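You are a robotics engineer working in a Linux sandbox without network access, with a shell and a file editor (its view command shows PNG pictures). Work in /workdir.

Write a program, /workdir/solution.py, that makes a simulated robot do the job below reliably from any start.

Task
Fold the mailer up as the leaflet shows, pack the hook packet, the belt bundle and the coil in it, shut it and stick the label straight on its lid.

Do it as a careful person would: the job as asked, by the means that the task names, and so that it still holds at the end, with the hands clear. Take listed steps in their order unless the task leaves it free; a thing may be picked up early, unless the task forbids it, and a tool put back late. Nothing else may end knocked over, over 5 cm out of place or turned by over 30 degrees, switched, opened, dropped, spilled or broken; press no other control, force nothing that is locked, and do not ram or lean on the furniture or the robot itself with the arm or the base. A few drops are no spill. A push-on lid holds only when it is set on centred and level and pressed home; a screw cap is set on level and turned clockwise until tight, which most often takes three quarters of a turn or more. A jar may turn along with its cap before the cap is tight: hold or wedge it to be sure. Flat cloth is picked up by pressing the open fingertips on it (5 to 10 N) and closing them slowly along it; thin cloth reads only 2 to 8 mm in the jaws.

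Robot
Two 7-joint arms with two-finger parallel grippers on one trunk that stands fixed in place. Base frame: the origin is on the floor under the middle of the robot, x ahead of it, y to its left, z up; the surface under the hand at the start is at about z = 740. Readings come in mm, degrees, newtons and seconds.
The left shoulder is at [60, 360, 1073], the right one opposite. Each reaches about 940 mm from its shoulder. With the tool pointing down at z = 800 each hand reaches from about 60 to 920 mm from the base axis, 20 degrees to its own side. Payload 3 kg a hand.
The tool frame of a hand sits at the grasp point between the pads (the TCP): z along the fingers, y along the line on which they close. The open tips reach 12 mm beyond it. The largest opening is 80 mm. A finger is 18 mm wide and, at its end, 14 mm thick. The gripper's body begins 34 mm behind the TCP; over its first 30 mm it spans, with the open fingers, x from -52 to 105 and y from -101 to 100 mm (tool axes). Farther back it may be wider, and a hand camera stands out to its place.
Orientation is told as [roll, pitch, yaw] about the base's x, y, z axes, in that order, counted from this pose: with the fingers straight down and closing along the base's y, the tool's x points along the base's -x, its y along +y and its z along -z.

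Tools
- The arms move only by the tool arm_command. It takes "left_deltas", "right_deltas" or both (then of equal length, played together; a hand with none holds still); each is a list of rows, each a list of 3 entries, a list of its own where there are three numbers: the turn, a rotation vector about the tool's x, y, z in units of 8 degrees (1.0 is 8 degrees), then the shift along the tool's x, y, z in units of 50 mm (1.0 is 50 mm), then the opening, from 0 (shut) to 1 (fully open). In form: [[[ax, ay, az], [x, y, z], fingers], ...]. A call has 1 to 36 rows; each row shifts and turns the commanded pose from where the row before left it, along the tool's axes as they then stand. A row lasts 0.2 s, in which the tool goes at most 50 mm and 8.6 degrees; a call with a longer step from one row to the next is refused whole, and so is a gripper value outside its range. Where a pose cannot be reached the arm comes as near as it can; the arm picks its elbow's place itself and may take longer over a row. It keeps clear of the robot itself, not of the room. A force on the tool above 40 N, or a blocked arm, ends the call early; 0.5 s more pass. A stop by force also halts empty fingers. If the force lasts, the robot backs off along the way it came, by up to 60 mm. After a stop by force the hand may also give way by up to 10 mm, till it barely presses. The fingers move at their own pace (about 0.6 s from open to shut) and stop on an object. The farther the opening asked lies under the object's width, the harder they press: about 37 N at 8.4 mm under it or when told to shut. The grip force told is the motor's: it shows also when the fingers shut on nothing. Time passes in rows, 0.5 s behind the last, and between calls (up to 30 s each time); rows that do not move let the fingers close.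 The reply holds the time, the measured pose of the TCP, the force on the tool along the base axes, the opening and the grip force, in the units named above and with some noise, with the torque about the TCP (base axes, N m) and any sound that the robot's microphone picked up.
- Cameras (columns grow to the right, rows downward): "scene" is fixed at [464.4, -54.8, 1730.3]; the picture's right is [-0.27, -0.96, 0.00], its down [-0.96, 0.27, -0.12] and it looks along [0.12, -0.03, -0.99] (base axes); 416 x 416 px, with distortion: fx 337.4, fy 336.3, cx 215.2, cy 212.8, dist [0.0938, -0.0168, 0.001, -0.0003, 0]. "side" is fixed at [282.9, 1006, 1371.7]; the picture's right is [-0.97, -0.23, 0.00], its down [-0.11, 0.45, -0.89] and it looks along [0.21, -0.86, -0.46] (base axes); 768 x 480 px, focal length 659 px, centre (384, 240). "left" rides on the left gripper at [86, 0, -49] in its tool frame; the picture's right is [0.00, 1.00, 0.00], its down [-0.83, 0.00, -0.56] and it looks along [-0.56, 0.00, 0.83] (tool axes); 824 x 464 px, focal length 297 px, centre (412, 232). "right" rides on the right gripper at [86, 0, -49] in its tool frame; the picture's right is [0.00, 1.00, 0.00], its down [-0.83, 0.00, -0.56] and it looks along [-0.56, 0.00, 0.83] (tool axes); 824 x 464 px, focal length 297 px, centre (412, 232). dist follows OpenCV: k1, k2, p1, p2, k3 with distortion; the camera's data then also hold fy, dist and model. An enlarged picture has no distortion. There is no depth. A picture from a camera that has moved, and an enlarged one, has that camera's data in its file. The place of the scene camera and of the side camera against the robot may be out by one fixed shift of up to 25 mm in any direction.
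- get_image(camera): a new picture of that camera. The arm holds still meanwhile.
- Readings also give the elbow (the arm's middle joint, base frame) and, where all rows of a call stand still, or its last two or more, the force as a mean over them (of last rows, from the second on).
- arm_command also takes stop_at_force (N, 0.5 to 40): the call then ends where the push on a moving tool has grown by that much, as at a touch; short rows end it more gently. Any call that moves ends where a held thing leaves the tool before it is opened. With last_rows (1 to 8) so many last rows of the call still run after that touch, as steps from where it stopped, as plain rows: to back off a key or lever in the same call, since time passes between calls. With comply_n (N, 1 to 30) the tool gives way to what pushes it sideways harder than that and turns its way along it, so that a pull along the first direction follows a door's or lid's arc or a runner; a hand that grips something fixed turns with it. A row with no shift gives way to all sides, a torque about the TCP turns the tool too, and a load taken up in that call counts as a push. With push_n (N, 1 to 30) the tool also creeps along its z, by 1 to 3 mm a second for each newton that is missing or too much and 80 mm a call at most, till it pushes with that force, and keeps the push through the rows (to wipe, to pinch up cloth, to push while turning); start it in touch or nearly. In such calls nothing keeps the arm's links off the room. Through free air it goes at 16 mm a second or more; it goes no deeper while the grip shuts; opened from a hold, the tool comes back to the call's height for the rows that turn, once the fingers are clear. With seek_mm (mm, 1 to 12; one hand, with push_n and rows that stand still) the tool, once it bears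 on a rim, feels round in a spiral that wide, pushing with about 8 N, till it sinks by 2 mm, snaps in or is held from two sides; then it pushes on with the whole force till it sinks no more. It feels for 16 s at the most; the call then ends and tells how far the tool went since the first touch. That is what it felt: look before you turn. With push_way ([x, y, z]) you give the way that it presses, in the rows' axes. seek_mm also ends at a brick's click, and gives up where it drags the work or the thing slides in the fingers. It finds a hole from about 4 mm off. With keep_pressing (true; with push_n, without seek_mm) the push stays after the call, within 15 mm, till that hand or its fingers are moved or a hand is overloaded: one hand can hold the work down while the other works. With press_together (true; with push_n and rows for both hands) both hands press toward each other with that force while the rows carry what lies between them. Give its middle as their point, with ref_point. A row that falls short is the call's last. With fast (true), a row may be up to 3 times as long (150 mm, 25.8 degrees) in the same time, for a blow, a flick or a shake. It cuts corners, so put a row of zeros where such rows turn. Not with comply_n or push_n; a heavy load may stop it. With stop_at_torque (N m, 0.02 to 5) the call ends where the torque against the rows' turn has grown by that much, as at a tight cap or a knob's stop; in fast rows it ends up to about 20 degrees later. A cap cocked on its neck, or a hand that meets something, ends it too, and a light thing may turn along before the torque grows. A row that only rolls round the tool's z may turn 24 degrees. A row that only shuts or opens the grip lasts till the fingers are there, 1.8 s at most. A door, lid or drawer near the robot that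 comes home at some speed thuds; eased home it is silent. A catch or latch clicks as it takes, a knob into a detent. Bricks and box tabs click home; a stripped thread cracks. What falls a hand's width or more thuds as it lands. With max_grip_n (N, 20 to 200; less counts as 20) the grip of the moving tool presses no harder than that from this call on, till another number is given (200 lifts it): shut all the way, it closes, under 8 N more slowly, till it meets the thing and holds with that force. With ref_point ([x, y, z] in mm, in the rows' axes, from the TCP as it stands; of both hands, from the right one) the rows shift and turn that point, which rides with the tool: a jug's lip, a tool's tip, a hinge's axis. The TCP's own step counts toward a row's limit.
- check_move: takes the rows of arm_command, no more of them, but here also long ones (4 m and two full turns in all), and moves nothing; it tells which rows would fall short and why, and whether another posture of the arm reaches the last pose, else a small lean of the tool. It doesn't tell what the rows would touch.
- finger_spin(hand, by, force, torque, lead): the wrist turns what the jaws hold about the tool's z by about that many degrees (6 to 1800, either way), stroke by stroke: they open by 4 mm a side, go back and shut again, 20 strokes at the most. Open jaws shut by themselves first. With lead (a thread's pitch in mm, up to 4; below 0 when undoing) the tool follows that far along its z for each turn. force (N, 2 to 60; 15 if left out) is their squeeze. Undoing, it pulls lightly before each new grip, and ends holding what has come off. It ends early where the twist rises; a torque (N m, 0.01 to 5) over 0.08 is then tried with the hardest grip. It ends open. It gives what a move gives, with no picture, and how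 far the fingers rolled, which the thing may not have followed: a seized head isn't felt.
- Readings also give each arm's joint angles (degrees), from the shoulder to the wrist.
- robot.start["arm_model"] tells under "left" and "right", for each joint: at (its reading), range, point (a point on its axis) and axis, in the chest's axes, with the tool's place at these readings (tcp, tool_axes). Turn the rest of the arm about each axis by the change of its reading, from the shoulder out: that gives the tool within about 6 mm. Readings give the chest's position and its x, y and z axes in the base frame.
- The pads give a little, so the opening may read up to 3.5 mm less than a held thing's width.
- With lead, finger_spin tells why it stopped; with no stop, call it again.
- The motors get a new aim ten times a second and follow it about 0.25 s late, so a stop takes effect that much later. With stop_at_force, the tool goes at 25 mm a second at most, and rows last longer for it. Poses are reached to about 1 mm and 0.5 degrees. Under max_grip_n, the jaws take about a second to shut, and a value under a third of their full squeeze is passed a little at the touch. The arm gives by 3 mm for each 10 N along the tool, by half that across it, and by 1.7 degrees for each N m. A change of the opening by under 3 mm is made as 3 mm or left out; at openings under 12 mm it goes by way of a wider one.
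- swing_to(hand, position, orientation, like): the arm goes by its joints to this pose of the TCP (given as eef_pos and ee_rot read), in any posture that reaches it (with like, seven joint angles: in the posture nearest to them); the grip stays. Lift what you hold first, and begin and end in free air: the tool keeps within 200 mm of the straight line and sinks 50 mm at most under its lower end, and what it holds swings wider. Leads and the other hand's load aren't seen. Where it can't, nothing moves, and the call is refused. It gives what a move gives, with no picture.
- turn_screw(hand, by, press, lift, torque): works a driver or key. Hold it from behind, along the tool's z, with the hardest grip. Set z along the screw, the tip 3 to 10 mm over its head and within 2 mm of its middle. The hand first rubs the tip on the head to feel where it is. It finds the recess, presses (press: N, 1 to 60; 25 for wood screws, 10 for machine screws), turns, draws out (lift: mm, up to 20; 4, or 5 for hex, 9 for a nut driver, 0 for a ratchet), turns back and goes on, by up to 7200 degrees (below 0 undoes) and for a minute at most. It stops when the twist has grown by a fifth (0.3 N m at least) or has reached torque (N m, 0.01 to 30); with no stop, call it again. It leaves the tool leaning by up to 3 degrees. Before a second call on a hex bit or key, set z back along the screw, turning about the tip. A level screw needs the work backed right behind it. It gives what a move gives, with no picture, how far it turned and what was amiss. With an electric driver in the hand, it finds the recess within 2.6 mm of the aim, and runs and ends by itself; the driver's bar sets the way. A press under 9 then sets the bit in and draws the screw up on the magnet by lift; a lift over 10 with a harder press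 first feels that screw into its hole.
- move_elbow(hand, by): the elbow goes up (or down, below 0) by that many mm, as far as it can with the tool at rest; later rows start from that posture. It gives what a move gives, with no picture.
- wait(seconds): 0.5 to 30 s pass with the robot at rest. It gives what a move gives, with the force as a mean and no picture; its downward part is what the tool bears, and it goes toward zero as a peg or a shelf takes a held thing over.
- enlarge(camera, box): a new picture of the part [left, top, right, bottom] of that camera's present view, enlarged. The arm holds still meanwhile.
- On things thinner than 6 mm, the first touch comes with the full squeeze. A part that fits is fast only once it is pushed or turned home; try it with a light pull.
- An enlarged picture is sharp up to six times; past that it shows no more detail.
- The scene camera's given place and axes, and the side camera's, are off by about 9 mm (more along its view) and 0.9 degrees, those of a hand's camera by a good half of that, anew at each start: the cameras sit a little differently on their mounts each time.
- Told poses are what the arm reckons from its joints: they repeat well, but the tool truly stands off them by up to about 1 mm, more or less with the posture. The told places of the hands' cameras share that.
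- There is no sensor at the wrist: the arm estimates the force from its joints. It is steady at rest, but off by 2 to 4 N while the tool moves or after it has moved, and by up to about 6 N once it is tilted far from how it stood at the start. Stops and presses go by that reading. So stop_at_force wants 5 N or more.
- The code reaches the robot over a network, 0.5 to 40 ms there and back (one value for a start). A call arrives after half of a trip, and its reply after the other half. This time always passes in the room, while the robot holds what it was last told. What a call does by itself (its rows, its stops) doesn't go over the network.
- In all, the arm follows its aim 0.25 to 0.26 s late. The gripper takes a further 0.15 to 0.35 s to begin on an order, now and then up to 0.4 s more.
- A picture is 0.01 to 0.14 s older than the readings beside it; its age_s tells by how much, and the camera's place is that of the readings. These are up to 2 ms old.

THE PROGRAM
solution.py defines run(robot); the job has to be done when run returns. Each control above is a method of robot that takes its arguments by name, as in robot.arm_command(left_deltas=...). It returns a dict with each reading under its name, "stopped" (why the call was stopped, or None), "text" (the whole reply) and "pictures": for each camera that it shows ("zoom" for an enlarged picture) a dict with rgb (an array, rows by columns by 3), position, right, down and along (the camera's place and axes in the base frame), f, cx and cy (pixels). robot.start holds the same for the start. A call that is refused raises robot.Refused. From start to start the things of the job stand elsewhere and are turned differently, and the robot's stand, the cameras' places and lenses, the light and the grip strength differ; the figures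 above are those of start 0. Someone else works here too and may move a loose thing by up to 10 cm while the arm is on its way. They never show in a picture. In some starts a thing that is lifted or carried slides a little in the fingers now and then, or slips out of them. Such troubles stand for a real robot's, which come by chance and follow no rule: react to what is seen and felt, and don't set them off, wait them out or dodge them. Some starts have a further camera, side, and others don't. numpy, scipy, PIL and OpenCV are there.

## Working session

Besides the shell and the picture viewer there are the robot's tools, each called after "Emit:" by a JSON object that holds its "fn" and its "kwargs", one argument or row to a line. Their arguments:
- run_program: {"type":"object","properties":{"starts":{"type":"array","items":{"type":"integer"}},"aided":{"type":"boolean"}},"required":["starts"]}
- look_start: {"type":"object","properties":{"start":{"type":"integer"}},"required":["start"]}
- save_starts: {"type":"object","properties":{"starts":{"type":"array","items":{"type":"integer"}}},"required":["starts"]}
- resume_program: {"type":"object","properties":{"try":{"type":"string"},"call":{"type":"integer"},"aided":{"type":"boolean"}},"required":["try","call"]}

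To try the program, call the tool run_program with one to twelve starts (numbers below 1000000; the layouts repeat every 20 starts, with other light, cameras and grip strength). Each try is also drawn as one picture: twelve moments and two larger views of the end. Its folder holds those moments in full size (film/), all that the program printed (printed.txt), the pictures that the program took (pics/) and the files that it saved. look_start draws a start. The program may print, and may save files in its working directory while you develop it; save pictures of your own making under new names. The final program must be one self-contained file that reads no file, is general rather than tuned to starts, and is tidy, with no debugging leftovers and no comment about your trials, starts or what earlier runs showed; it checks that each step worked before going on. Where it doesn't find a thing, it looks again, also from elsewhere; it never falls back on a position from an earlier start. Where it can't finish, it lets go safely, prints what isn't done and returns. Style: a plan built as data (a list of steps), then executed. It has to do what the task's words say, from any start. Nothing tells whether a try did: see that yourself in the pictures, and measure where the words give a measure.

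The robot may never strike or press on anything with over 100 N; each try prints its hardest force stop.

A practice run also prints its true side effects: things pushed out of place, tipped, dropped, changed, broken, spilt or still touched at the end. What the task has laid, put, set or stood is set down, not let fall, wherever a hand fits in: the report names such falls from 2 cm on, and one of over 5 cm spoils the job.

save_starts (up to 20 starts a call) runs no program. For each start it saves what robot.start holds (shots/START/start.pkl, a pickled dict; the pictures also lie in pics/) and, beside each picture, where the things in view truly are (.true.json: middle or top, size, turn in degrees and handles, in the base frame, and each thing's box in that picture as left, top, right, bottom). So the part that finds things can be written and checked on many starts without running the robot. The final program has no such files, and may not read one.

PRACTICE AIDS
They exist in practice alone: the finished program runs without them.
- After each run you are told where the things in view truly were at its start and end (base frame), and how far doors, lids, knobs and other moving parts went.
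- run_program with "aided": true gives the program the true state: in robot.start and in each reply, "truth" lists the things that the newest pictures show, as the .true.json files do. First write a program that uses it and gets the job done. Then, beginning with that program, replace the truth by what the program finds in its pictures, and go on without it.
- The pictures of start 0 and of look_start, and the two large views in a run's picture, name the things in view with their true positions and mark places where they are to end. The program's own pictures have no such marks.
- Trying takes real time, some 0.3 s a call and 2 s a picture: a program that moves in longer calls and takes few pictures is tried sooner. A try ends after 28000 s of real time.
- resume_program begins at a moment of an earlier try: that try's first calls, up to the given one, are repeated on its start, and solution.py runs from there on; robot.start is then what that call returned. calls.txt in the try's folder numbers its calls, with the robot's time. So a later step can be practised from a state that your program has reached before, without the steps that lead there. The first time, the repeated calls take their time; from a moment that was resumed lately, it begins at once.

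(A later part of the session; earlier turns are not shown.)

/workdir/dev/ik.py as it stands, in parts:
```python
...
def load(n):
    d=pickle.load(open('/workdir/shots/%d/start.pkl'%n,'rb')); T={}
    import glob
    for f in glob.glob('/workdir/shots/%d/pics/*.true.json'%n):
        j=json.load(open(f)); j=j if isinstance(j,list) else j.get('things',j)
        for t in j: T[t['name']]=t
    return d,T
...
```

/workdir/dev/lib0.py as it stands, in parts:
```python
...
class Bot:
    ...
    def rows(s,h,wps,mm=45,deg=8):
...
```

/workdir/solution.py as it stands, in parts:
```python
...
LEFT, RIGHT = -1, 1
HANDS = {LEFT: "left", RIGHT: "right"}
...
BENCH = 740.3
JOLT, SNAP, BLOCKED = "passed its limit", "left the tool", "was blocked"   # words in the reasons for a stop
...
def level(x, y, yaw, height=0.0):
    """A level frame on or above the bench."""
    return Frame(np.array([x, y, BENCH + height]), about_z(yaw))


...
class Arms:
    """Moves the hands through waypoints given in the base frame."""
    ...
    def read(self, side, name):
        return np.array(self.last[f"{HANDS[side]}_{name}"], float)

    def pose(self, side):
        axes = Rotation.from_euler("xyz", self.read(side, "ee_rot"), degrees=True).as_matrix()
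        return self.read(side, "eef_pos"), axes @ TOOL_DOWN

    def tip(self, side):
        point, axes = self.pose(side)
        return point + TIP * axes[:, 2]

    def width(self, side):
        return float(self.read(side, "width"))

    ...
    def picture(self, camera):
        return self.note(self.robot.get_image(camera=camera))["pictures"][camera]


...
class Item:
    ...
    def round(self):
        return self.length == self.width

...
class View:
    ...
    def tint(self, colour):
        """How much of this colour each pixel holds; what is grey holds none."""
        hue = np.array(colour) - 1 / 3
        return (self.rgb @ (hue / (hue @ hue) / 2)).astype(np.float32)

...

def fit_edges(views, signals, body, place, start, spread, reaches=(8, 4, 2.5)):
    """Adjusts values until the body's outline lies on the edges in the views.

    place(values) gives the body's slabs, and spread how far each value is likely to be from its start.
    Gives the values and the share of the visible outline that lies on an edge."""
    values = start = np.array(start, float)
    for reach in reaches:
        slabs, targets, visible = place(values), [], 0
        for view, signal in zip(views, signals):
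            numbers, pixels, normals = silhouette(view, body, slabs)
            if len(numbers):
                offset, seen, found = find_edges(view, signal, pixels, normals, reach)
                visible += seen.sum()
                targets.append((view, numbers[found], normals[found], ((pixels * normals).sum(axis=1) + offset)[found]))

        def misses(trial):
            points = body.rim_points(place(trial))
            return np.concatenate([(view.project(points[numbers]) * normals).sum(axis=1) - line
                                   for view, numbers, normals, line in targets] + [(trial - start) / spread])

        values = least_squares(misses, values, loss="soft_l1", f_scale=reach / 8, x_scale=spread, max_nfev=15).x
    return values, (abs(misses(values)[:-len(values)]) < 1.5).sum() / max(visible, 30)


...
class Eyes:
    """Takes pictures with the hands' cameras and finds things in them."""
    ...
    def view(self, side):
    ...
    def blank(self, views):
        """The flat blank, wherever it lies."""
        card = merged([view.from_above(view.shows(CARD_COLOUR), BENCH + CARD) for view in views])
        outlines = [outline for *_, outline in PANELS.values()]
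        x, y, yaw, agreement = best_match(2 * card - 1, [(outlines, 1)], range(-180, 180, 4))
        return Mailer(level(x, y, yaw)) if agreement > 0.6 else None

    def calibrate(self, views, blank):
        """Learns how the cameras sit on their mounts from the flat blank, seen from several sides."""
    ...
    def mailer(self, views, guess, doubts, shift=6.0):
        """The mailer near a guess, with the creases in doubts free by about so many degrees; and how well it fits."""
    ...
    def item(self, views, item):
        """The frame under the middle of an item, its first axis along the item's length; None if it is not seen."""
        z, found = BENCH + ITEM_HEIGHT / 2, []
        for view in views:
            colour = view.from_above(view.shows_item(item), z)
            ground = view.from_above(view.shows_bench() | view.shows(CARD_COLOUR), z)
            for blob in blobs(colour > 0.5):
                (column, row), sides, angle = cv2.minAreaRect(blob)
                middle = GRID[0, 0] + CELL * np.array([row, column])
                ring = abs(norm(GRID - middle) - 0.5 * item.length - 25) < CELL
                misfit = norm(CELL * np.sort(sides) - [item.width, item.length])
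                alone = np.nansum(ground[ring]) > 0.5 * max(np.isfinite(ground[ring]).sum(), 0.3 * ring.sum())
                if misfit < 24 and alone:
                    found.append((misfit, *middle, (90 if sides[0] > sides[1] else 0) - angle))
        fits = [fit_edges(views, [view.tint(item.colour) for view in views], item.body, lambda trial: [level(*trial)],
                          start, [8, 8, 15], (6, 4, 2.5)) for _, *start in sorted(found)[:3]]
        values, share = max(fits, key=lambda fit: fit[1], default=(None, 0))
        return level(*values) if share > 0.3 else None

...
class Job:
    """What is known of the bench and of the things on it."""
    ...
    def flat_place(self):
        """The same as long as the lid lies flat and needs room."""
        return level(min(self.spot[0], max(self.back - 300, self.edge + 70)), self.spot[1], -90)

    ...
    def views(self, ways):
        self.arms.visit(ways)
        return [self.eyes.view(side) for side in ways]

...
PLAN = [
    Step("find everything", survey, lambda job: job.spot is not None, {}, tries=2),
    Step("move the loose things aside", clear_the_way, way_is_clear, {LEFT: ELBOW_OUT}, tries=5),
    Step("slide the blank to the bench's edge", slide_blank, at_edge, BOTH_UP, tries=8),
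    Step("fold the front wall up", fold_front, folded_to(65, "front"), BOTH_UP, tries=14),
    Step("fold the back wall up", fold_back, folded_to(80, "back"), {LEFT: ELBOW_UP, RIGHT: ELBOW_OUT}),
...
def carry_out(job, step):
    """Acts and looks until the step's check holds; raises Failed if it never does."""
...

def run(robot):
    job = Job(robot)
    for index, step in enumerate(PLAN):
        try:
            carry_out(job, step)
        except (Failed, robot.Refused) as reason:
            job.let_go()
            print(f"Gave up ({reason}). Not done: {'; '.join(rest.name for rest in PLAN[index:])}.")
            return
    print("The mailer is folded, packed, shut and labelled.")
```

```bash
cd /workdir; cp solution.py /tmp/w/run116_solution.py
for d in $(ls -d runs/116_* runs/11[0-5]_* runs/109_* 2>/dev/null); do echo "$d $(stat -c %y $d/solution.py | cut -c12-19) first=$(stat -c %y $(ls $d/pics/*.png | head -1) | cut -c12-19) end=$(stat -c %y $d/film.png | cut -c12-19) calls=$(grep -c . $d/calls.txt)"; done | tail -40; nproc
python - <<'E'
src=open('/tmp/w/run116_solution.py').read()
import re
dev=src+'''

def run(robot):
    job = Job(robot)
    play = Arms.play
    def loud(self, rows, **o):
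        s = play(self, rows, **o)
        print("call", {HANDS[k]: len(v) for k, v in rows.items()}, s and s[:60],
              *[(HANDS[h], self.pose(h)[0].round(1).tolist(), "w", self.width(h), "F", self.read(h, "contact_force")) for h in HANDS], flush=True)
        return s
    for step in PLAN[:3]:
        carry_out(job, step)
    Arms.play = loud
    print("spot", job.spot, "edge", job.edge, "back", job.back, "flat", job.flat_place.origin, "stop", job.stop_height)
    work = Arms.work
    def seen(self, paths, despite=(JOLT,)):
        try:
            work(self, paths, despite)
        finally:
            if self.tip(RIGHT)[2] > BENCH + 15 and self.tip(RIGHT)[2] < BENCH + 90:
                self.picture("right"); self.picture("left")
    Arms.work = seen
    step = PLAN[3]
    import dataclasses
    try:
        carry_out(job, dataclasses.replace(step, tries=2))
    except Failed as e:
        print(e)
    print(job.mailer.frame.origin, job.mailer.folds)
'''
open('/tmp/w/dev.py','w').write(dev)
E
grep -n "stop_height" solution.py; sed -n 14,30p solution.py
```

```text
runs/109_start154 04:53:53 first=00:00:00 end=00:00:00 calls=372
runs/110_start154 05:24:55 first=00:00:00 end=00:00:00 calls=370
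runs/111_start154 05:27:13 first=00:00:00 end=00:00:00 calls=369
runs/112_start154 05:30:08 first=00:00:00 end=00:00:00 calls=371
runs/113_start154 05:31:55 first=00:00:00 end=00:00:00 calls=372
runs/114_start154 05:34:22 first=00:00:00 end=00:00:00 calls=372
runs/115_start140 05:40:37 first=00:00:00 end=00:00:00 calls=24
runs/115_start141 05:38:47 first=00:00:00 end=00:00:00 calls=7
runs/115_start142 05:38:46 first=00:00:00 end=00:00:00 calls=28
runs/115_start143 05:40:34 first=00:00:00 end=00:00:00 calls=24
runs/115_start144 05:40:34 first=00:00:00 end=00:00:00 calls=7
runs/115_start145 05:39:38 first=00:00:00 end=00:00:00 calls=20
runs/115_start147 05:39:36 first=00:00:00 end=00:00:00 calls=7
runs/115_start149 05:38:46 first=00:00:00 end=00:00:00 calls=30
runs/115_start150 05:38:45 first=00:00:00 end=00:00:00 calls=20
runs/115_start154 05:39:37 first=00:00:00 end=00:00:00 calls=11
runs/115_start155 05:39:36 first=00:00:00 end=00:00:00 calls=15
runs/115_start157 05:40:36 first=00:00:00 end=00:00:00 calls=15
runs/116_start164 05:45:42 first=00:00:00 end=00:00:00 calls=369
runs/116_start165 05:46:23 first=00:00:00 end=00:00:00 calls=294
runs/116_start166 05:45:40 first=00:00:00 end=00:00:00 calls=388
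runs/116_start167 05:47:07 first=00:00:00 end=00:00:00 calls=381
runs/116_start168 05:45:39 first=00:00:00 end=00:00:00 calls=381
runs/116_start169 05:46:18 first=00:00:00 end=00:00:00 calls=384
runs/116_start170 05:47:11 first=00:00:00 end=00:00:00 calls=152
runs/116_start171 05:47:08 first=00:00:00 end=00:00:00 calls=395
runs/116_start172 05:46:26 first=00:00:00 end=00:00:00 calls=364
runs/116_start173 05:46:22 first=00:00:00 end=00:00:00 calls=396
runs/116_start174 05:45:36 first=00:00:00 end=00:00:00 calls=390
runs/116_start175 05:47:09 first=00:00:00 end=00:00:00 calls=415
2
878:        self.stop_height = 0.6   # of a fingertip that backs the flat card's edge; lowered if it slips over
1293:    arms, frame, place, low = job.arms, job.mailer.frame, job.flat_place, job.stop_height
1307:    job.stop_height = max(low - 0.6, -0.7)
1318:    job.stop_height = low
LEFT, RIGHT = -1, 1
HANDS = {LEFT: "left", RIGHT: "right"}
UP = np.array([0.0, 0.0, 1.0])
TIP = 12.0           # the fingertips reach this far beyond the TCP
OPEN = 80.0          # largest opening
NEAR, FAR = -1, 1
CAMERA, CAMERA_AXIS = np.array([86.0, 0.0, -49.0]), np.array([-0.56, 0.0, 0.83])
TOOL_DOWN = np.diag([-1.0, 1.0, -1.0])
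CAMERA_MIDDLE = {LEFT: 125.0, RIGHT: 235.0}   # middle of the wrist's range, as the heading of the hand's camera
ELBOW_UP = (10, -12, 0, 136, 15, 54, -45)     # joint angles of either arm as it looks at the work place
ELBOW_OUT = (-65, 65, 85, 135, -50, 88, -45)
ELBOW_IN = (70, 55, -80, 135, 45, 85, -45)
SHOULDERS = {side: np.array([60.0, -360.0 * side, 1073.0]) for side in HANDS}
BENCH = 740.3
JOLT, SNAP, BLOCKED = "passed its limit", "left the tool", "was blocked"   # words in the reasons for a stop
```

```bash
cd /workdir; python - <<'E'
import glob,os,collections,time
b=collections.defaultdict(list)
for d in glob.glob('runs/*_start*'):
    try: b[int(os.path.basename(d).split('_')[0])].append((os.path.getmtime(d+'/solution.py'),sum(1 for _ in open(d+'/calls.txt')),os.path.getmtime(d)))
    except Exception as e: pass
ks=sorted(b)
for k,n in zip(ks,ks[1:]):
    mc=max(c for _,c,_ in b[k])
    if mc>300 and len(b[k])>1: print(k,'starts',len(b[k]),'maxcalls',mc,'min to next batch',round((min(t for t,_,_ in b[n])-min(t for t,_,_ in b[k]))/60,1),'dir mtime',round((max(t for _,_,t in b[k])-min(t for t,_,_ in b[k]))/60,1))
s=open('solution.py').read()
s=s.replace('''def fit_edges(views, signals, body, place, start, spread, reaches=(8, 4, 2.5)):''','''def fit_edges(views, signals, body, place, start, spread, reaches=(8, 4, 2.5), slack=1.5):''')
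s=s.replace('''    Gives the values and the share of the visible outline that lies on an edge."""''','''    Gives the values and the share of the visible outline that lies within slack pixels of an edge."""''')
s=s.replace('''(abs(misses(values)[:-len(values)]) < 1.5).sum()''','''(abs(misses(values)[:-len(values)]) < slack).sum()''')
s=s.replace('''        fits = [fit_edges(views, [view.tint(item.colour) for view in views], item.body, lambda trial: [level(*trial)],
                          start, [8, 8, 15], (6, 4, 2.5)) for _, *start in sorted(found)[:3]]''','''        slack = max(1.5, *(1.4 * view.focal / (view.frame.origin[2] - z) for view in views))   # wider from close by
        fits = [fit_edges(views, [view.tint(item.colour) for view in views], item.body, lambda trial: [level(*trial)],
                          start, [8, 8, 15], (6, 4, 2.5), slack) for _, *start in sorted(found)[:3]]''')
open('/tmp/w/fixed.py','w').write(s)
E
diff solution.py /tmp/w/fixed.py; grep -n "^SURVEY" -A2 solution.py
cat > /tmp/w/cmp.py <<'E'
import sys, json, glob, os, numpy as np, cv2
cv2.setNumThreads(1)
sys.path[:0]=['/workdir','/tmp/w']
import solution as S, fixed as F
from PIL import Image
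from scipy.spatial.transform import Rotation as R
def go(run):
    def pic(name):
        d=json.load(open(f'{run}/pics/{name}.json')); d['rgb']=np.array(Image.open(f'{run}/pics/{name}.png').convert('RGB')); return d
    def pose(p):
        A=np.column_stack([p[k] for k in ('right','down','along')]); C=np.column_stack([[0,1,0],[-0.83,0,-0.56],[-0.56,0,0.83]])
        T=R.from_matrix(A@np.linalg.inv(C)).as_matrix(); return np.array(p['position'])-T@[86,0,-49],T
    class A:
        def picture(s,c): return pic(s.next)
        def pose(s,h): return s.p[h]
        def width(s,h): return 80.
    names=sorted(os.path.basename(p)[:-4] for p in glob.glob(run+'/pics/*.png') if not os.path.basename(p).startswith('000'))
    a=A(); e=S.Eyes(a); views=[]
    for l,r in zip(names[0:6:2],names[1:6:2]):
        a.p={S.LEFT:pose(pic(l)),S.RIGHT:pose(pic(r))}
        a.next=l; views.append(e.view(S.LEFT)); a.next=r; views.append(e.view(S.RIGHT))
    b=e.blank(views)
    if b: e.calibrate(views,b)
    out=[f'survey cam z {min(v.frame.origin[2] for v in views):.0f}']; same=0; n=0
    for nm in names[6:]:
        if 'left' not in nm: continue
        j=json.load(open(f'{run}/pics/{nm}.json'))
        if abs(j['position'][2]-857)>6 or n>=5: continue
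        n+=1; a.p[S.LEFT]=pose(j); a.next=nm; v=e.view(S.LEFT); tcp=a.p[S.LEFT][0]
        for it,it2 in zip(S.ITEMS,F.ITEMS):
            o,f=e.item([v],it),F.Eyes(a).item([v],it2)
            if (o is None)==(f is None) and (o is None or np.allclose(o.origin,f.origin)): same+=1
            else: out.append(f'{nm} {it.name}: {o and o.origin.round(1)} -> {f and f.origin.round(1)} hand at {tcp[:2].round()}')
    return run[-8:],n,same,out
from multiprocessing import Pool
with Pool(2) as p:
    for r in p.imap(go,sorted(glob.glob('/workdir/runs/116_start*'))): print(r,flush=True)
E
OMP_NUM_THREADS=1 OPENBLAS_NUM_THREADS=1 timeout 70 python /tmp/w/cmp.py
```

```text
76 starts 4 maxcalls 354 min to next batch 78.2 dir mtime 33.5
78 starts 4 maxcalls 378 min to next batch 46.8 dir mtime 32.9
79 starts 4 maxcalls 400 min to next batch 40.5 dir mtime 32.6
80 starts 8 maxcalls 391 min to next batch 38.6 dir mtime 34.1
83 starts 12 maxcalls 449 min to next batch 74.8 dir mtime 42.7
84 starts 12 maxcalls 436 min to next batch 51.6 dir mtime 38.4
86 starts 12 maxcalls 472 min to next batch 59.2 dir mtime 39.7
91 starts 12 maxcalls 471 min to next batch 55.2 dir mtime 41.5
92 starts 12 maxcalls 392 min to next batch 46.4 dir mtime 41.5
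95 starts 12 maxcalls 423 min to next batch 43.6 dir mtime 39.5
108 starts 12 maxcalls 455 min to next batch 55.4 dir mtime 49.1
670c670
< def fit_edges(views, signals, body, place, start, spread, reaches=(8, 4, 2.5)):
---
> def fit_edges(views, signals, body, place, start, spread, reaches=(8, 4, 2.5), slack=1.5):
674c674
<     Gives the values and the share of the visible outline that lies on an edge."""
---
>     Gives the values and the share of the visible outline that lies within slack pixels of an edge."""
691c691
<     return values, (abs(misses(values)[:-len(values)]) < 1.5).sum() / max(visible, 30)
---
>     return values, (abs(misses(values)[:-len(values)]) < slack).sum() / max(visible, 30)
785a786
>         slack = max(1.5, *(1.4 * view.focal / (view.frame.origin[2] - z) for view in views))   # wider from close by
787c788
<                           start, [8, 8, 15], (6, 4, 2.5)) for _, *start in sorted(found)[:3]]
---
>                           start, [8, 8, 15], (6, 4, 2.5), slack) for _, *start in sorted(found)[:3]]
853:SURVEY = [(520, 130, 90, 22), (420, 190, 0, 25), (620, 190, 180, 25), (400, 400, 0, 25), (650, 380, 180, 25)]
854-
855-# Rectangles ((u from, to), (v from, to)) in the mailer's frame.
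('start164', 5, 15, ['survey cam z 1123'])
('start165', 3, 9, ['survey cam z 1118'])
('start166', 5, 15, ['survey cam z 1118'])
('start167', 4, 12, ['survey cam z 1116'])
('start168', 3, 9, ['survey cam z 1112'])
('start169', 5, 15, ['survey cam z 1121'])
('start170', 5, 10, ['survey cam z 1112', '020_left hook packet: None -> [503.3 266.8 740.3] hand at [504. 265.]', '025_left hook packet: None -> [503.1 266.7 740.3] hand at [502. 266.]', '030_left hook packet: None -> [503.3 266.8 740.3] hand at [502. 265.]', '035_left hook packet: None -> [503.3 267.  740.3] hand at [503. 266.]', '040_left hook packet: None -> [503.3 267.1 740.3] hand at [502. 266.]'])
('start171', 5, 15, ['survey cam z 1126'])
('start172', 5, 15, ['survey cam z 1126'])
('start173', 5, 15, ['survey cam z 1111'])
```

```bash
cd /workdir; diff -u solution.py /tmp/w/fixed.py > /tmp/w/p.diff; cp /tmp/w/fixed.py solution.py; patch -s src/c_vision.py /tmp/w/p.diff; rm -f src/*.orig; cat src/*.py | diff - solution.py && echo same; python -c "import solution; print(len(solution.PLAN))"; awk 'length>120' solution.py | wc -l
```

```text
670c670
< def fit_edges(views, signals, body, place, start, spread, reaches=(8, 4, 2.5)):
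---
> def fit_edges(views, signals, body, place, start, spread, reaches=(8, 4, 2.5), slack=1.5):
674c674
<     Gives the values and the share of the visible outline that lies on an edge."""
---
>     Gives the values and the share of the visible outline that lies within slack pixels of an edge."""
691c691
<     return values, (abs(misses(values)[:-len(values)]) < 1.5).sum() / max(visible, 30)
---
>     return values, (abs(misses(values)[:-len(values)]) < slack).sum() / max(visible, 30)
785a786
>         slack = max(1.5, *(1.4 * view.focal / (view.frame.origin[2] - z) for view in views))   # wider from close by
787c788
<                           start, [8, 8, 15], (6, 4, 2.5)) for _, *start in sorted(found)[:3]]
---
>                           start, [8, 8, 15], (6, 4, 2.5), slack) for _, *start in sorted(found)[:3]]
20
0
bash: patch: command not found
```

Emit:
{"fn": "run_program", "kwargs": {
  "starts": [176,177,178,179,180]
}}

```text
start 176: the program ran to its end; ended at 951 s after 384 calls; force stops 1, the hardest at 40 N; side effects: none; picture: runs/117_start176/film.png
truly, at the start (base frame, mm): mailer middle [545.0, -76.0, 741.0], turned -48.0 degrees; hook packet middle [800.0, 319.0, 748.0], turned -174.0 degrees; mailer inside top [548.0, -74.0, 743.0], turned -48.0 degrees; belt bundle middle [548.0, 352.0, 748.0], turned 126.0 degrees; coil middle [490.0, 163.0, 748.0], turned -12.0 degrees; label middle [498.0, -383.0, 815.0], turned -110.0 degrees; mailer left lid wing middle [597.0, 128.0, 741.0], turned to 0.0 degrees (shut 90.0, open 0.0); mailer left back ear middle [527.0, 74.0, 741.0], turned to 0.0 degrees (shut 90.0, open 0.0); mailer left inner wall middle [402.0, 83.0, 741.0], turned to -0.0 degrees (shut 90.0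, open 0.0); mailer left wall top middle [427.0, 55.0, 741.0], turned to -0.0 degrees (shut 90.0, open 0.0); mailer right front ear middle [562.0, -227.0, 741.0], turned to -0.0 degrees (shut 90.0, open 0.0); mailer left outer wall middle [453.0, 27.0, 741.0], turned to -0.0 degrees (shut 90.0, open 0.0); mailer front wall middle [479.0, -135.0, 741.0], turned to 0.0 degrees (shut 90.0, open 0.0); label feeder middle [534.0, -396.0, 777.0], turned -110.0 degrees; mailer right outer wall middle [637.0, -179.0, 741.0], turned to -0.0 degrees (shut 90.0, open 0.0); mailer right wall top middle [662.0, -207.0, 741.0], turned to 0.0 degrees (shut 90.0, open 0.0)
truly, at the end (base frame, mm): mailer middle [457.0, -13.0, 741.0], turned -94.0 degrees; hook packet middle [456.0, -17.0, 751.0], turned 177.0 degrees; mailer inside top [461.0, -13.0, 743.0], turned -94.0 degrees; belt bundle middle [453.0, -68.0, 751.0], turned 167.0 degrees; coil middle [460.0, 38.0, 751.0], turned 29.0 degrees; label middle [458.0, -33.0, 810.0], turned -94.0 degrees; mailer lid middle [457.0, -13.0, 808.0], turned to 91.5 degrees (shut 90.0, open 0.0); mailer right wall top middle [450.0, -113.0, 811.0], turned to 83.4 degrees (shut 90.0, open 0.0); mailer left wall top middle [463.0, 87.0, 811.0], turned to 86.5 degrees (shut 90.0, open 0.0); mailer right lid wing middle [453.0, -103.0, 783.0], turned to 92.4 degrees (shut 90.0, open 0.0); mailer back wall middle [510.0, -16.0, 776.0], turned to 91.0 degrees (shut 90.0, open 0.0); mailer front wall middle [402.0, -9.0, 776.0], turned to 89.3 degrees (shut 90.0, open 0.0); mailer tuck flap middle [405.0, -9.0, 775.0], turned to 88.1 degrees (shut 90.0, open 0.0); mailer right inner wall middle [450.0, -109.0, 777.0], turned to 95.9 degrees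 (shut 90.0, open 0.0); mailer right outer wall middle [450.0, -116.0, 776.0], turned to 89.6 degrees (shut 90.0, open 0.0); mailer right front ear middle [420.0, -111.0, 775.0], turned to 89.5 degrees (shut 90.0, open 0.0)
truly, parts that move: mailer left lid wing turns from 90 (shut) to 0 (open) degrees: 0 at the start, -1.4 to 161.1 on the way, 94.6 at the end; mailer left back ear turns from 90 (shut) to 0 (open) degrees: 0 at the start, -63.3 to 152.1 on the way, 89.5 at the end; mailer left inner wall turns from 90 (shut) to 0 (open) degrees: -0 at the start, -0 to 107.9 on the way, 92.9 at the end; mailer left wall top turns from 90 (shut) to 0 (open) degrees: -0 at the start, -0 to 99 on the way, 86.5 at the end; mailer right front ear turns from 90 (shut) to 0 (open) degrees: -0 at the start, -0.3 to 160.8 on the way, 89.5 at the end; mailer left outer wall turns from 90 (shut) to 0 (open) degrees: -0 at the start, -0.9 to 90.3 on the way, 89.6 at the end; mailer front wall turns from 90 (shut) to 0 (open) degrees: 0 at the start, 0 to 126.3 on the way, 89.3 at the end; mailer right outer wall turns from 90 (shut) to 0 (open) degrees: -0 at the start, -3.9 to 90.4 on the way, 89.6 at the end
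Trouble at 'pack the coil': the coil is not in the fingers
The mailer is folded, packed, shut and labelled.

start 177: the program ran to its end; ended at 909 s after 362 calls; force stops 0; side effects: none; picture: runs/117_start177/film.png
truly, at the start (base frame, mm): mailer middle [413.0, 147.0, 741.0], turned -130.0 degrees; hook packet middle [489.0, 439.0, 748.0], turned 76.0 degrees; mailer inside top [416.0, 144.0, 743.0], turned -130.0 degrees; belt bundle middle [378.0, 376.0, 748.0], turned -79.0 degrees; coil middle [666.0, 202.0, 748.0], turned -170.0 degrees; label middle [619.0, -325.0, 815.0], turned -67.0 degrees; mailer left front ear middle [427.0, 298.0, 741.0], turned to -0.0 degrees (shut 90.0, open 0.0); mailer left wall top middle [527.0, 281.0, 741.0], turned to 0.0 degrees (shut 90.0, open 0.0); mailer left outer wall middle [502.0, 252.0, 741.0], turned to -0.0 degrees (shut 90.0, open 0.0); mailer left inner wall middle [551.0, 310.0, 741.0], turned to 0.0 degrees (shut 90.0, open 0.0); mailer tuck flap middle [611.0, -20.0, 741.0], turned to -0.0 degrees (shut 90.0, open 0.0); mailer front wall middle [346.0, 204.0, 741.0], turned to 0.0 degrees (shut 90.0, open 0.0); leaflet middle [890.0, 122.0, 873.0], turned -88.0 degrees; mailer lid middle [547.0, 34.0, 741.0], turned to -0.0 degrees (shut 90.0, open 0.0); mailer left lid wing middle [623.0, 124.0, 741.0], turned to 0.0 degrees (shut 90.0, open 0.0); label feeder middle [654.0, -310.0, 777.0], turned -67.0 degrees
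truly, at the end (base frame, mm): mailer middle [452.0, -14.0, 741.0], turned -92.0 degrees; hook packet middle [452.0, -20.0, 751.0], turned 177.0 degrees; mailer inside top [456.0, -14.0, 743.0], turned -92.0 degrees; belt bundle middle [451.0, -73.0, 751.0], turned -36.0 degrees; coil middle [455.0, 35.0, 751.0], turned -128.0 degrees; label middle [451.0, -36.0, 810.0], turned -92.0 degrees; mailer lid middle [452.0, -14.0, 808.0], turned to 91.5 degrees (shut 90.0, open 0.0); mailer right wall top middle [448.0, -114.0, 811.0], turned to 82.8 degrees (shut 90.0, open 0.0); mailer left wall top middle [456.0, 86.0, 811.0], turned to 87.6 degrees (shut 90.0, open 0.0); mailer right lid wing middle [450.0, -104.0, 783.0], turned to 94.1 degrees (shut 90.0, open 0.0); mailer back wall middle [505.0, -16.0, 776.0], turned to 91.0 degrees (shut 90.0, open 0.0); mailer front wall middle [398.0, -12.0, 776.0], turned to 89.3 degrees (shut 90.0, open 0.0); mailer tuck flap middle [401.0, -12.0, 775.0], turned to 88.1 degrees (shut 90.0, open 0.0); mailer right inner wall middle [448.0, -110.0, 777.0], turned to 96.6 degrees (shut 90.0, open 0.0); mailer right outer wall middle [448.0, -117.0, 776.0], turned to 89.6 degrees (shut 90.0, open 0.0); mailer right front ear middle [417.0, -113.0, 775.0], turned to 89.5 degrees (shut 90.0, open 0.0)
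truly, parts that move: mailer left front ear turns from 90 (shut) to 0 (open) degrees: -0 at the start, -1.3 to 160.9 on the way, 89.5 at the end; mailer left wall top turns from 90 (shut) to 0 (open) degrees: 0 at the start, 0 to 99.1 on the way, 87.6 at the end; mailer left outer wall turns from 90 (shut) to 0 (open) degrees: -0 at the start, -0.8 to 90.4 on the way, 89.6 at the end; mailer left inner wall turns from 90 (shut) to 0 (open) degrees: 0 at the start, 0 to 110.6 on the way, 91.8 at the end; mailer tuck flap turns from 90 (shut) to 0 (open) degrees: -0 at the start, -0 to 127.7 on the way, 88.1 at the end; mailer front wall turns from 90 (shut) to 0 (open) degrees: 0 at the start, 0 to 126.9 on the way, 89.3 at the end; mailer lid turns from 90 (shut) to 0 (open) degrees: -0 at the start, -41.6 to 91.5 on the way, 91.5 at the end; mailer left lid wing turns from 90 (shut) to 0 (open) degrees: 0 at the start, -1.6 to 160.8 on the way, 94.4 at the end
The mailer is folded, packed, shut and labelled.

start 178: the program ran to its end; ended at 970 s after 393 calls; force stops 0; side effects: none; picture: runs/117_start178/film.png
truly, at the start (base frame, mm): mailer middle [564.0, -74.0, 741.0], turned -126.0 degrees; hook packet middle [759.0, 329.0, 748.0], turned 79.0 degrees; mailer inside top [567.0, -77.0, 743.0], turned -126.0 degrees; belt bundle middle [558.0, 346.0, 748.0], turned -149.0 degrees; coil middle [645.0, 244.0, 748.0], turned -107.0 degrees; label middle [538.0, -450.0, 815.0], turned -99.0 degrees; mailer right outer wall middle [482.0, -185.0, 741.0], turned to -0.0 degrees (shut 90.0, open 0.0); mailer right wall top middle [459.0, -216.0, 741.0], turned to 0.0 degrees (shut 90.0, open 0.0); mailer right inner wall middle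 [437.0, -246.0, 741.0], turned to 0.0 degrees (shut 90.0, open 0.0); mailer right back ear middle [560.0, -226.0, 741.0], turned to 0.0 degrees (shut 90.0, open 0.0); mailer right front ear middle [420.0, -122.0, 741.0], turned to -0.0 degrees (shut 90.0, open 0.0); mailer left front ear middle [568.0, 77.0, 741.0], turned to -0.0 degrees (shut 90.0, open 0.0); mailer back wall middle [635.0, -127.0, 741.0], turned to -0.0 degrees (shut 90.0, open 0.0); mailer left inner wall middle [691.0, 97.0, 741.0], turned to 0.0 degrees (shut 90.0, open 0.0); mailer right lid wing middle [635.0, -273.0, 741.0], turned to 0.0 degrees (shut 90.0, open 0.0); mailer front wall middle [493.0, -22.0, 741.0], turned to 0.0 degrees (shut 90.0, open 0.0)
truly, at the end (base frame, mm): mailer middle [462.0, -13.0, 741.0], turned -92.0 degrees; hook packet middle [462.0, -18.0, 751.0], turned 178.0 degrees; mailer inside top [466.0, -13.0, 743.0], turned -92.0 degrees; belt bundle middle [461.0, -70.0, 751.0], turned -102.0 degrees; coil middle [465.0, 38.0, 751.0], turned -61.0 degrees; label middle [463.0, -34.0, 810.0], turned -91.0 degrees; mailer lid middle [462.0, -13.0, 808.0], turned to 91.5 degrees (shut 90.0, open 0.0); mailer right wall top middle [460.0, -113.0, 811.0], turned to 82.4 degrees (shut 90.0, open 0.0); mailer left wall top middle [465.0, 87.0, 811.0], turned to 85.7 degrees (shut 90.0, open 0.0); mailer right lid wing middle [462.0, -103.0, 783.0], turned to 93.8 degrees (shut 90.0, open 0.0); mailer back wall middle [516.0, -14.0, 776.0], turned to 91.0 degrees (shut 90.0, open 0.0); mailer front wall middle [408.0, -12.0, 776.0], turned to 89.3 degrees (shut 90.0, open 0.0); mailer tuck flap middle [411.0, -12.0, 775.0], turned to 88.1 degrees (shut 90.0, open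 0.0); mailer right inner wall middle [460.0, -109.0, 777.0], turned to 97.0 degrees (shut 90.0, open 0.0); mailer right outer wall middle [459.0, -116.0, 776.0], turned to 89.6 degrees (shut 90.0, open 0.0); mailer right front ear middle [429.0, -112.0, 775.0], turned to 89.5 degrees (shut 90.0, open 0.0)
truly, parts that move: mailer right outer wall turns from 90 (shut) to 0 (open) degrees: -0 at the start, -2.8 to 90.4 on the way, 89.6 at the end; mailer right wall top turns from 90 (shut) to 0 (open) degrees: 0 at the start, -0.6 to 99.2 on the way, 82.4 at the end; mailer right inner wall turns from 90 (shut) to 0 (open) degrees: 0 at the start, 0 to 110.3 on the way, 97 at the end; mailer right back ear turns from 90 (shut) to 0 (open) degrees: 0 at the start, -66.8 to 145 on the way, 89.5 at the end; mailer right front ear turns from 90 (shut) to 0 (open) degrees: -0 at the start, -0 to 163 on the way, 89.5 at the end; mailer left front ear turns from 90 (shut) to 0 (open) degrees: -0 at the start, -0.6 to 159.4 on the way, 89.5 at the end; mailer back wall turns from 90 (shut) to 0 (open) degrees: -0 at the start, -0.6 to 92.6 on the way, 91 at the end; mailer left inner wall turns from 90 (shut) to 0 (open) degrees: 0 at the start, -0.1 to 109.7 on the way, 93.7 at the end
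The mailer is folded, packed, shut and labelled.

start 179: the program ran to its end; ended at 910 s after 369 calls; force stops 0; side effects: none; picture: runs/117_start179/film.png
truly, at the start (base frame, mm): mailer middle [523.0, -183.0, 741.0], turned -68.0 degrees; hook packet middle [551.0, 220.0, 748.0], turned -56.0 degrees; mailer inside top [527.0, -182.0, 743.0], turned -68.0 degrees; belt bundle middle [562.0, 104.0, 748.0], turned -146.0 degrees; coil middle [437.0, 148.0, 748.0], turned -70.0 degrees; label middle [535.0, -510.0, 815.0], turned -81.0 degrees; mailer right front ear middle [489.0, -331.0, 741.0], turned to -0.0 degrees (shut 90.0, open 0.0); mailer right outer wall middle [575.0, -311.0, 741.0], turned to -0.0 degrees (shut 90.0, open 0.0); mailer right wall top middle [589.0, -346.0, 741.0], turned to 0.0 degrees (shut 90.0, open 0.0); mailer left inner wall middle [444.0, 14.0, 741.0], turned to 0.0 degrees (shut 90.0, open 0.0); mailer right inner wall middle [603.0, -381.0, 741.0], turned to 0.0 degrees (shut 90.0, open 0.0); label feeder middle [573.0, -504.0, 777.0], turned -81.0 degrees; mailer left back ear middle [558.0, -36.0, 741.0], turned to 0.0 degrees (shut 90.0, open 0.0); mailer left lid wing middle [642.0, -9.0, 741.0], turned to 0.0 degrees (shut 90.0, open 0.0); mailer left wall top middle [458.0, -20.0, 741.0], turned to 0.0 degrees (shut 90.0, open 0.0); mailer front wall middle [441.0, -216.0, 741.0], turned to 0.0 degrees (shut 90.0, open 0.0)
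truly, at the end (base frame, mm): mailer middle [456.0, -15.0, 741.0], turned -92.0 degrees; hook packet middle [457.0, -18.0, 751.0], turned -2.0 degrees; mailer inside top [460.0, -15.0, 743.0], turned -92.0 degrees; belt bundle middle [454.0, -71.0, 751.0], turned -102.0 degrees; coil middle [458.0, 38.0, 751.0], turned -28.0 degrees; label middle [456.0, -34.0, 810.0], turned -92.0 degrees; mailer lid middle [457.0, -15.0, 808.0], turned to 91.5 degrees (shut 90.0, open 0.0); mailer right wall top middle [453.0, -115.0, 811.0], turned to 83.3 degrees (shut 90.0, open 0.0); mailer left wall top middle [460.0, 85.0, 811.0], turned to 86.5 degrees (shut 90.0, open 0.0); mailer right lid wing middle [455.0, -105.0, 783.0], turned to 93.9 degrees (shut 90.0, open 0.0); mailer back wall middle [510.0, -17.0, 776.0], turned to 91.0 degrees (shut 90.0, open 0.0); mailer front wall middle [402.0, -13.0, 776.0], turned to 89.3 degrees (shut 90.0, open 0.0); mailer tuck flap middle [405.0, -13.0, 775.0], turned to 88.1 degrees (shut 90.0, open 0.0); mailer right inner wall middle [453.0, -111.0, 777.0], turned to 96.1 degrees (shut 90.0, open 0.0); mailer right outer wall middle [452.0, -118.0, 776.0], turned to 89.6 degrees (shut 90.0, open 0.0); mailer right front ear middle [422.0, -114.0, 775.0], turned to 89.5 degrees (shut 90.0, open 0.0)
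truly, parts that move: mailer right front ear turns from 90 (shut) to 0 (open) degrees: -0 at the start, -0.2 to 161.5 on the way, 89.5 at the end; mailer right outer wall turns from 90 (shut) to 0 (open) degrees: -0 at the start, -4.2 to 90.4 on the way, 89.6 at the end; mailer right wall top turns from 90 (shut) to 0 (open) degrees: 0 at the start, -0.6 to 99.3 on the way, 83.3 at the end; mailer left inner wall turns from 90 (shut) to 0 (open) degrees: 0 at the start, 0 to 106.9 on the way, 92.9 at the end; mailer right inner wall turns from 90 (shut) to 0 (open) degrees: 0 at the start, 0 to 109.8 on the way, 96.1 at the end; mailer left back ear turns from 90 (shut) to 0 (open) degrees: 0 at the start, -65.8 to 148.3 on the way, 89.5 at the end; mailer left lid wing turns from 90 (shut) to 0 (open) degrees: 0 at the start, -1.1 to 160 on the way, 94.1 at the end; mailer left wall top turns from 90 (shut) to 0 (open) degrees: 0 at the start, 0 to 99.1 on the way, 86.5 at the end
The mailer is folded, packed, shut and labelled.

start 180: the program ran to its end; ended at 1085 s after 451 calls; force stops 0; side effects: none; picture: runs/117_start180/film.png
truly, at the start (base frame, mm): mailer middle [458.0, -29.0, 741.0], turned -102.0 degrees; hook packet middle [670.0, 162.0, 748.0], turned -180.0 degrees; mailer inside top [462.0, -30.0, 743.0], turned -102.0 degrees; belt bundle middle [433.0, 276.0, 748.0], turned 98.0 degrees; coil middle [629.0, 255.0, 748.0], turned -105.0 degrees; label middle [618.0, -351.0, 815.0], turned -90.0 degrees; label feeder middle [656.0, -351.0, 777.0], turned -90.0 degrees; mailer right lid wing middle [605.0, -180.0, 741.0], turned to 0.0 degrees (shut 90.0, open 0.0); mailer right back ear middle [518.0, -168.0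, 741.0], turned to 0.0 degrees (shut 90.0, open 0.0); mailer lid middle [630.0, -65.0, 741.0], turned to -0.0 degrees (shut 90.0, open 0.0); mailer tuck flap middle [711.0, -82.0, 741.0], turned to -0.0 degrees (shut 90.0, open 0.0); mailer back wall middle [545.0, -47.0, 741.0], turned to -0.0 degrees (shut 90.0, open 0.0); mailer left inner wall middle [501.0, 179.0, 741.0], turned to 0.0 degrees (shut 90.0, open 0.0); mailer right outer wall middle [430.0, -164.0, 741.0], turned to -0.0 degrees (shut 90.0, open 0.0); mailer right wall top middle [422.0, -201.0, 741.0], turned to 0.0 degrees (shut 90.0, open 0.0); mailer right inner wall middle [414.0, -238.0, 741.0], turned to 0.0 degrees (shut 90.0, open 0.0)
truly, at the end (base frame, mm): mailer middle [454.0, -13.0, 741.0], turned -92.0 degrees; hook packet middle [455.0, -16.0, 751.0], turned 179.0 degrees; mailer inside top [458.0, -14.0, 743.0], turned -92.0 degrees; belt bundle middle [453.0, -70.0, 751.0], turned 144.0 degrees; coil middle [455.0, 39.0, 751.0], turned -59.0 degrees; label middle [455.0, -33.0, 810.0], turned -91.0 degrees; mailer lid middle [454.0, -13.0, 808.0], turned to 91.5 degrees (shut 90.0, open 0.0); mailer right wall top middle [451.0, -114.0, 811.0], turned to 83.0 degrees (shut 90.0, open 0.0); mailer left wall top middle [457.0, 87.0, 811.0], turned to 85.4 degrees (shut 90.0, open 0.0); mailer back wall middle [507.0, -15.0, 776.0], turned to 91.0 degrees (shut 90.0, open 0.0); mailer right lid wing middle [453.0, -104.0, 783.0], turned to 94.1 degrees (shut 90.0, open 0.0); mailer front wall middle [400.0, -12.0, 776.0], turned to 89.3 degrees (shut 90.0, open 0.0); mailer tuck flap middle [403.0, -12.0, 775.0], turned to 88.2 degrees (shut 90.0, open 0.0); mailer right inner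 wall middle [451.0, -110.0, 777.0], turned to 96.3 degrees (shut 90.0, open 0.0); mailer right outer wall middle [451.0, -117.0, 776.0], turned to 89.6 degrees (shut 90.0, open 0.0); mailer right back ear middle [481.0, -114.0, 774.0], turned to 89.5 degrees (shut 90.0, open 0.0)
truly, parts that move: mailer right lid wing turns from 90 (shut) to 0 (open) degrees: 0 at the start, 0 to 162.2 on the way, 94.1 at the end; mailer right back ear turns from 90 (shut) to 0 (open) degrees: 0 at the start, -65.2 to 147.3 on the way, 89.5 at the end; mailer lid turns from 90 (shut) to 0 (open) degrees: -0 at the start, -41.7 to 91.5 on the way, 91.5 at the end; mailer tuck flap turns from 90 (shut) to 0 (open) degrees: -0 at the start, -0.2 to 129.1 on the way, 88.2 at the end; mailer back wall turns from 90 (shut) to 0 (open) degrees: -0 at the start, -0.4 to 91.6 on the way, 91 at the end; mailer left inner wall turns from 90 (shut) to 0 (open) degrees: 0 at the start, 0 to 109.2 on the way, 94 at the end; mailer right outer wall turns from 90 (shut) to 0 (open) degrees: -0 at the start, -4.3 to 90.3 on the way, 89.6 at the end; mailer right wall top turns from 90 (shut) to 0 (open) degrees: 0 at the start, -0.7 to 98.1 on the way, 83 at the end
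The mailer is folded, packed, shut and labelled.
```

View /workdir/runs/117_start176/film.png

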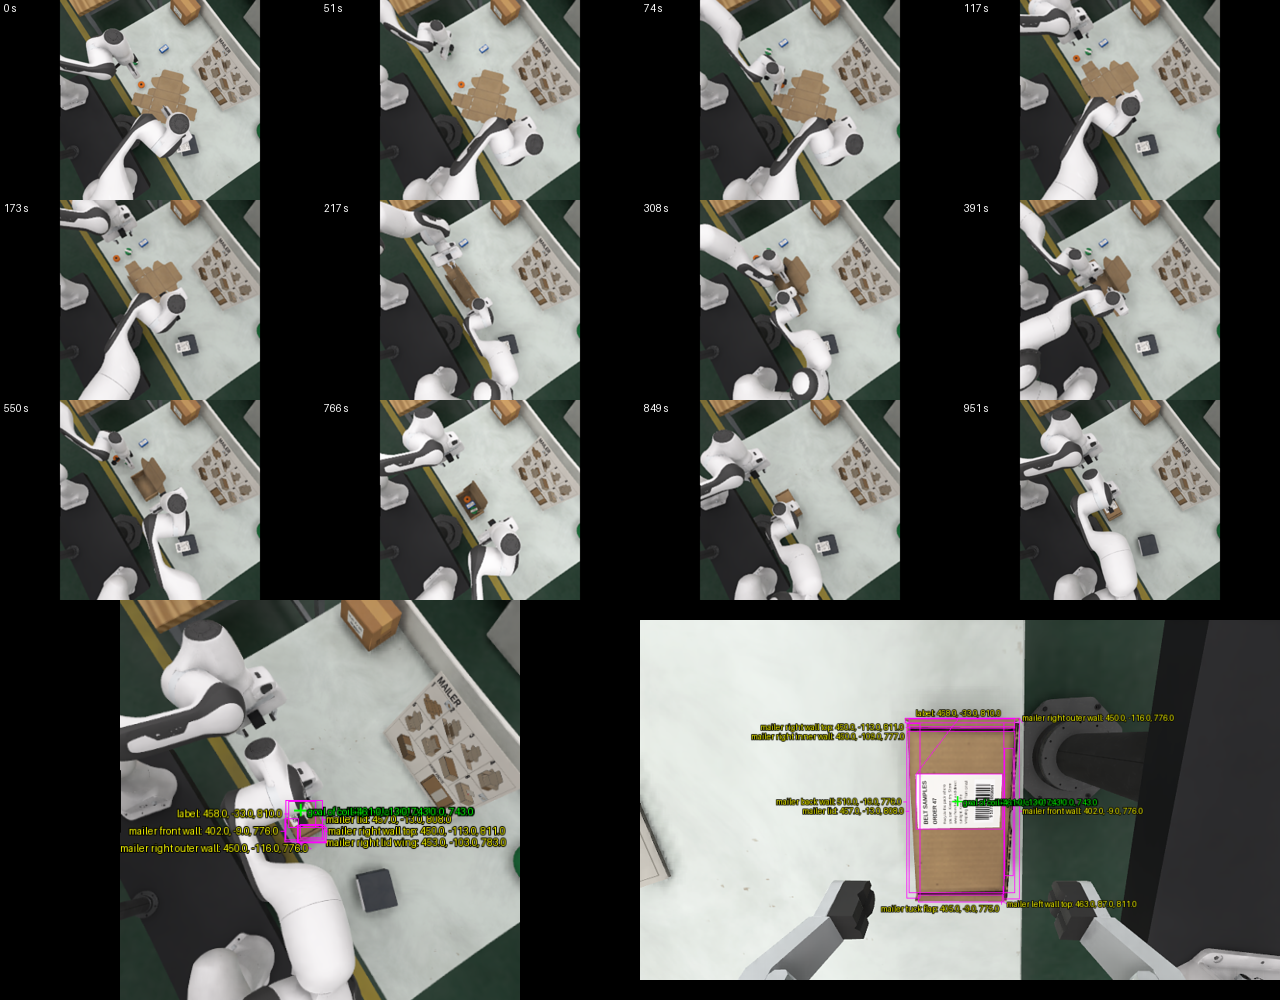

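```bash
cd /workdir; cmp solution.py runs/117_start176/solution.py && echo "solution.py is the tested file"
```

```text
solution.py is the tested file
```

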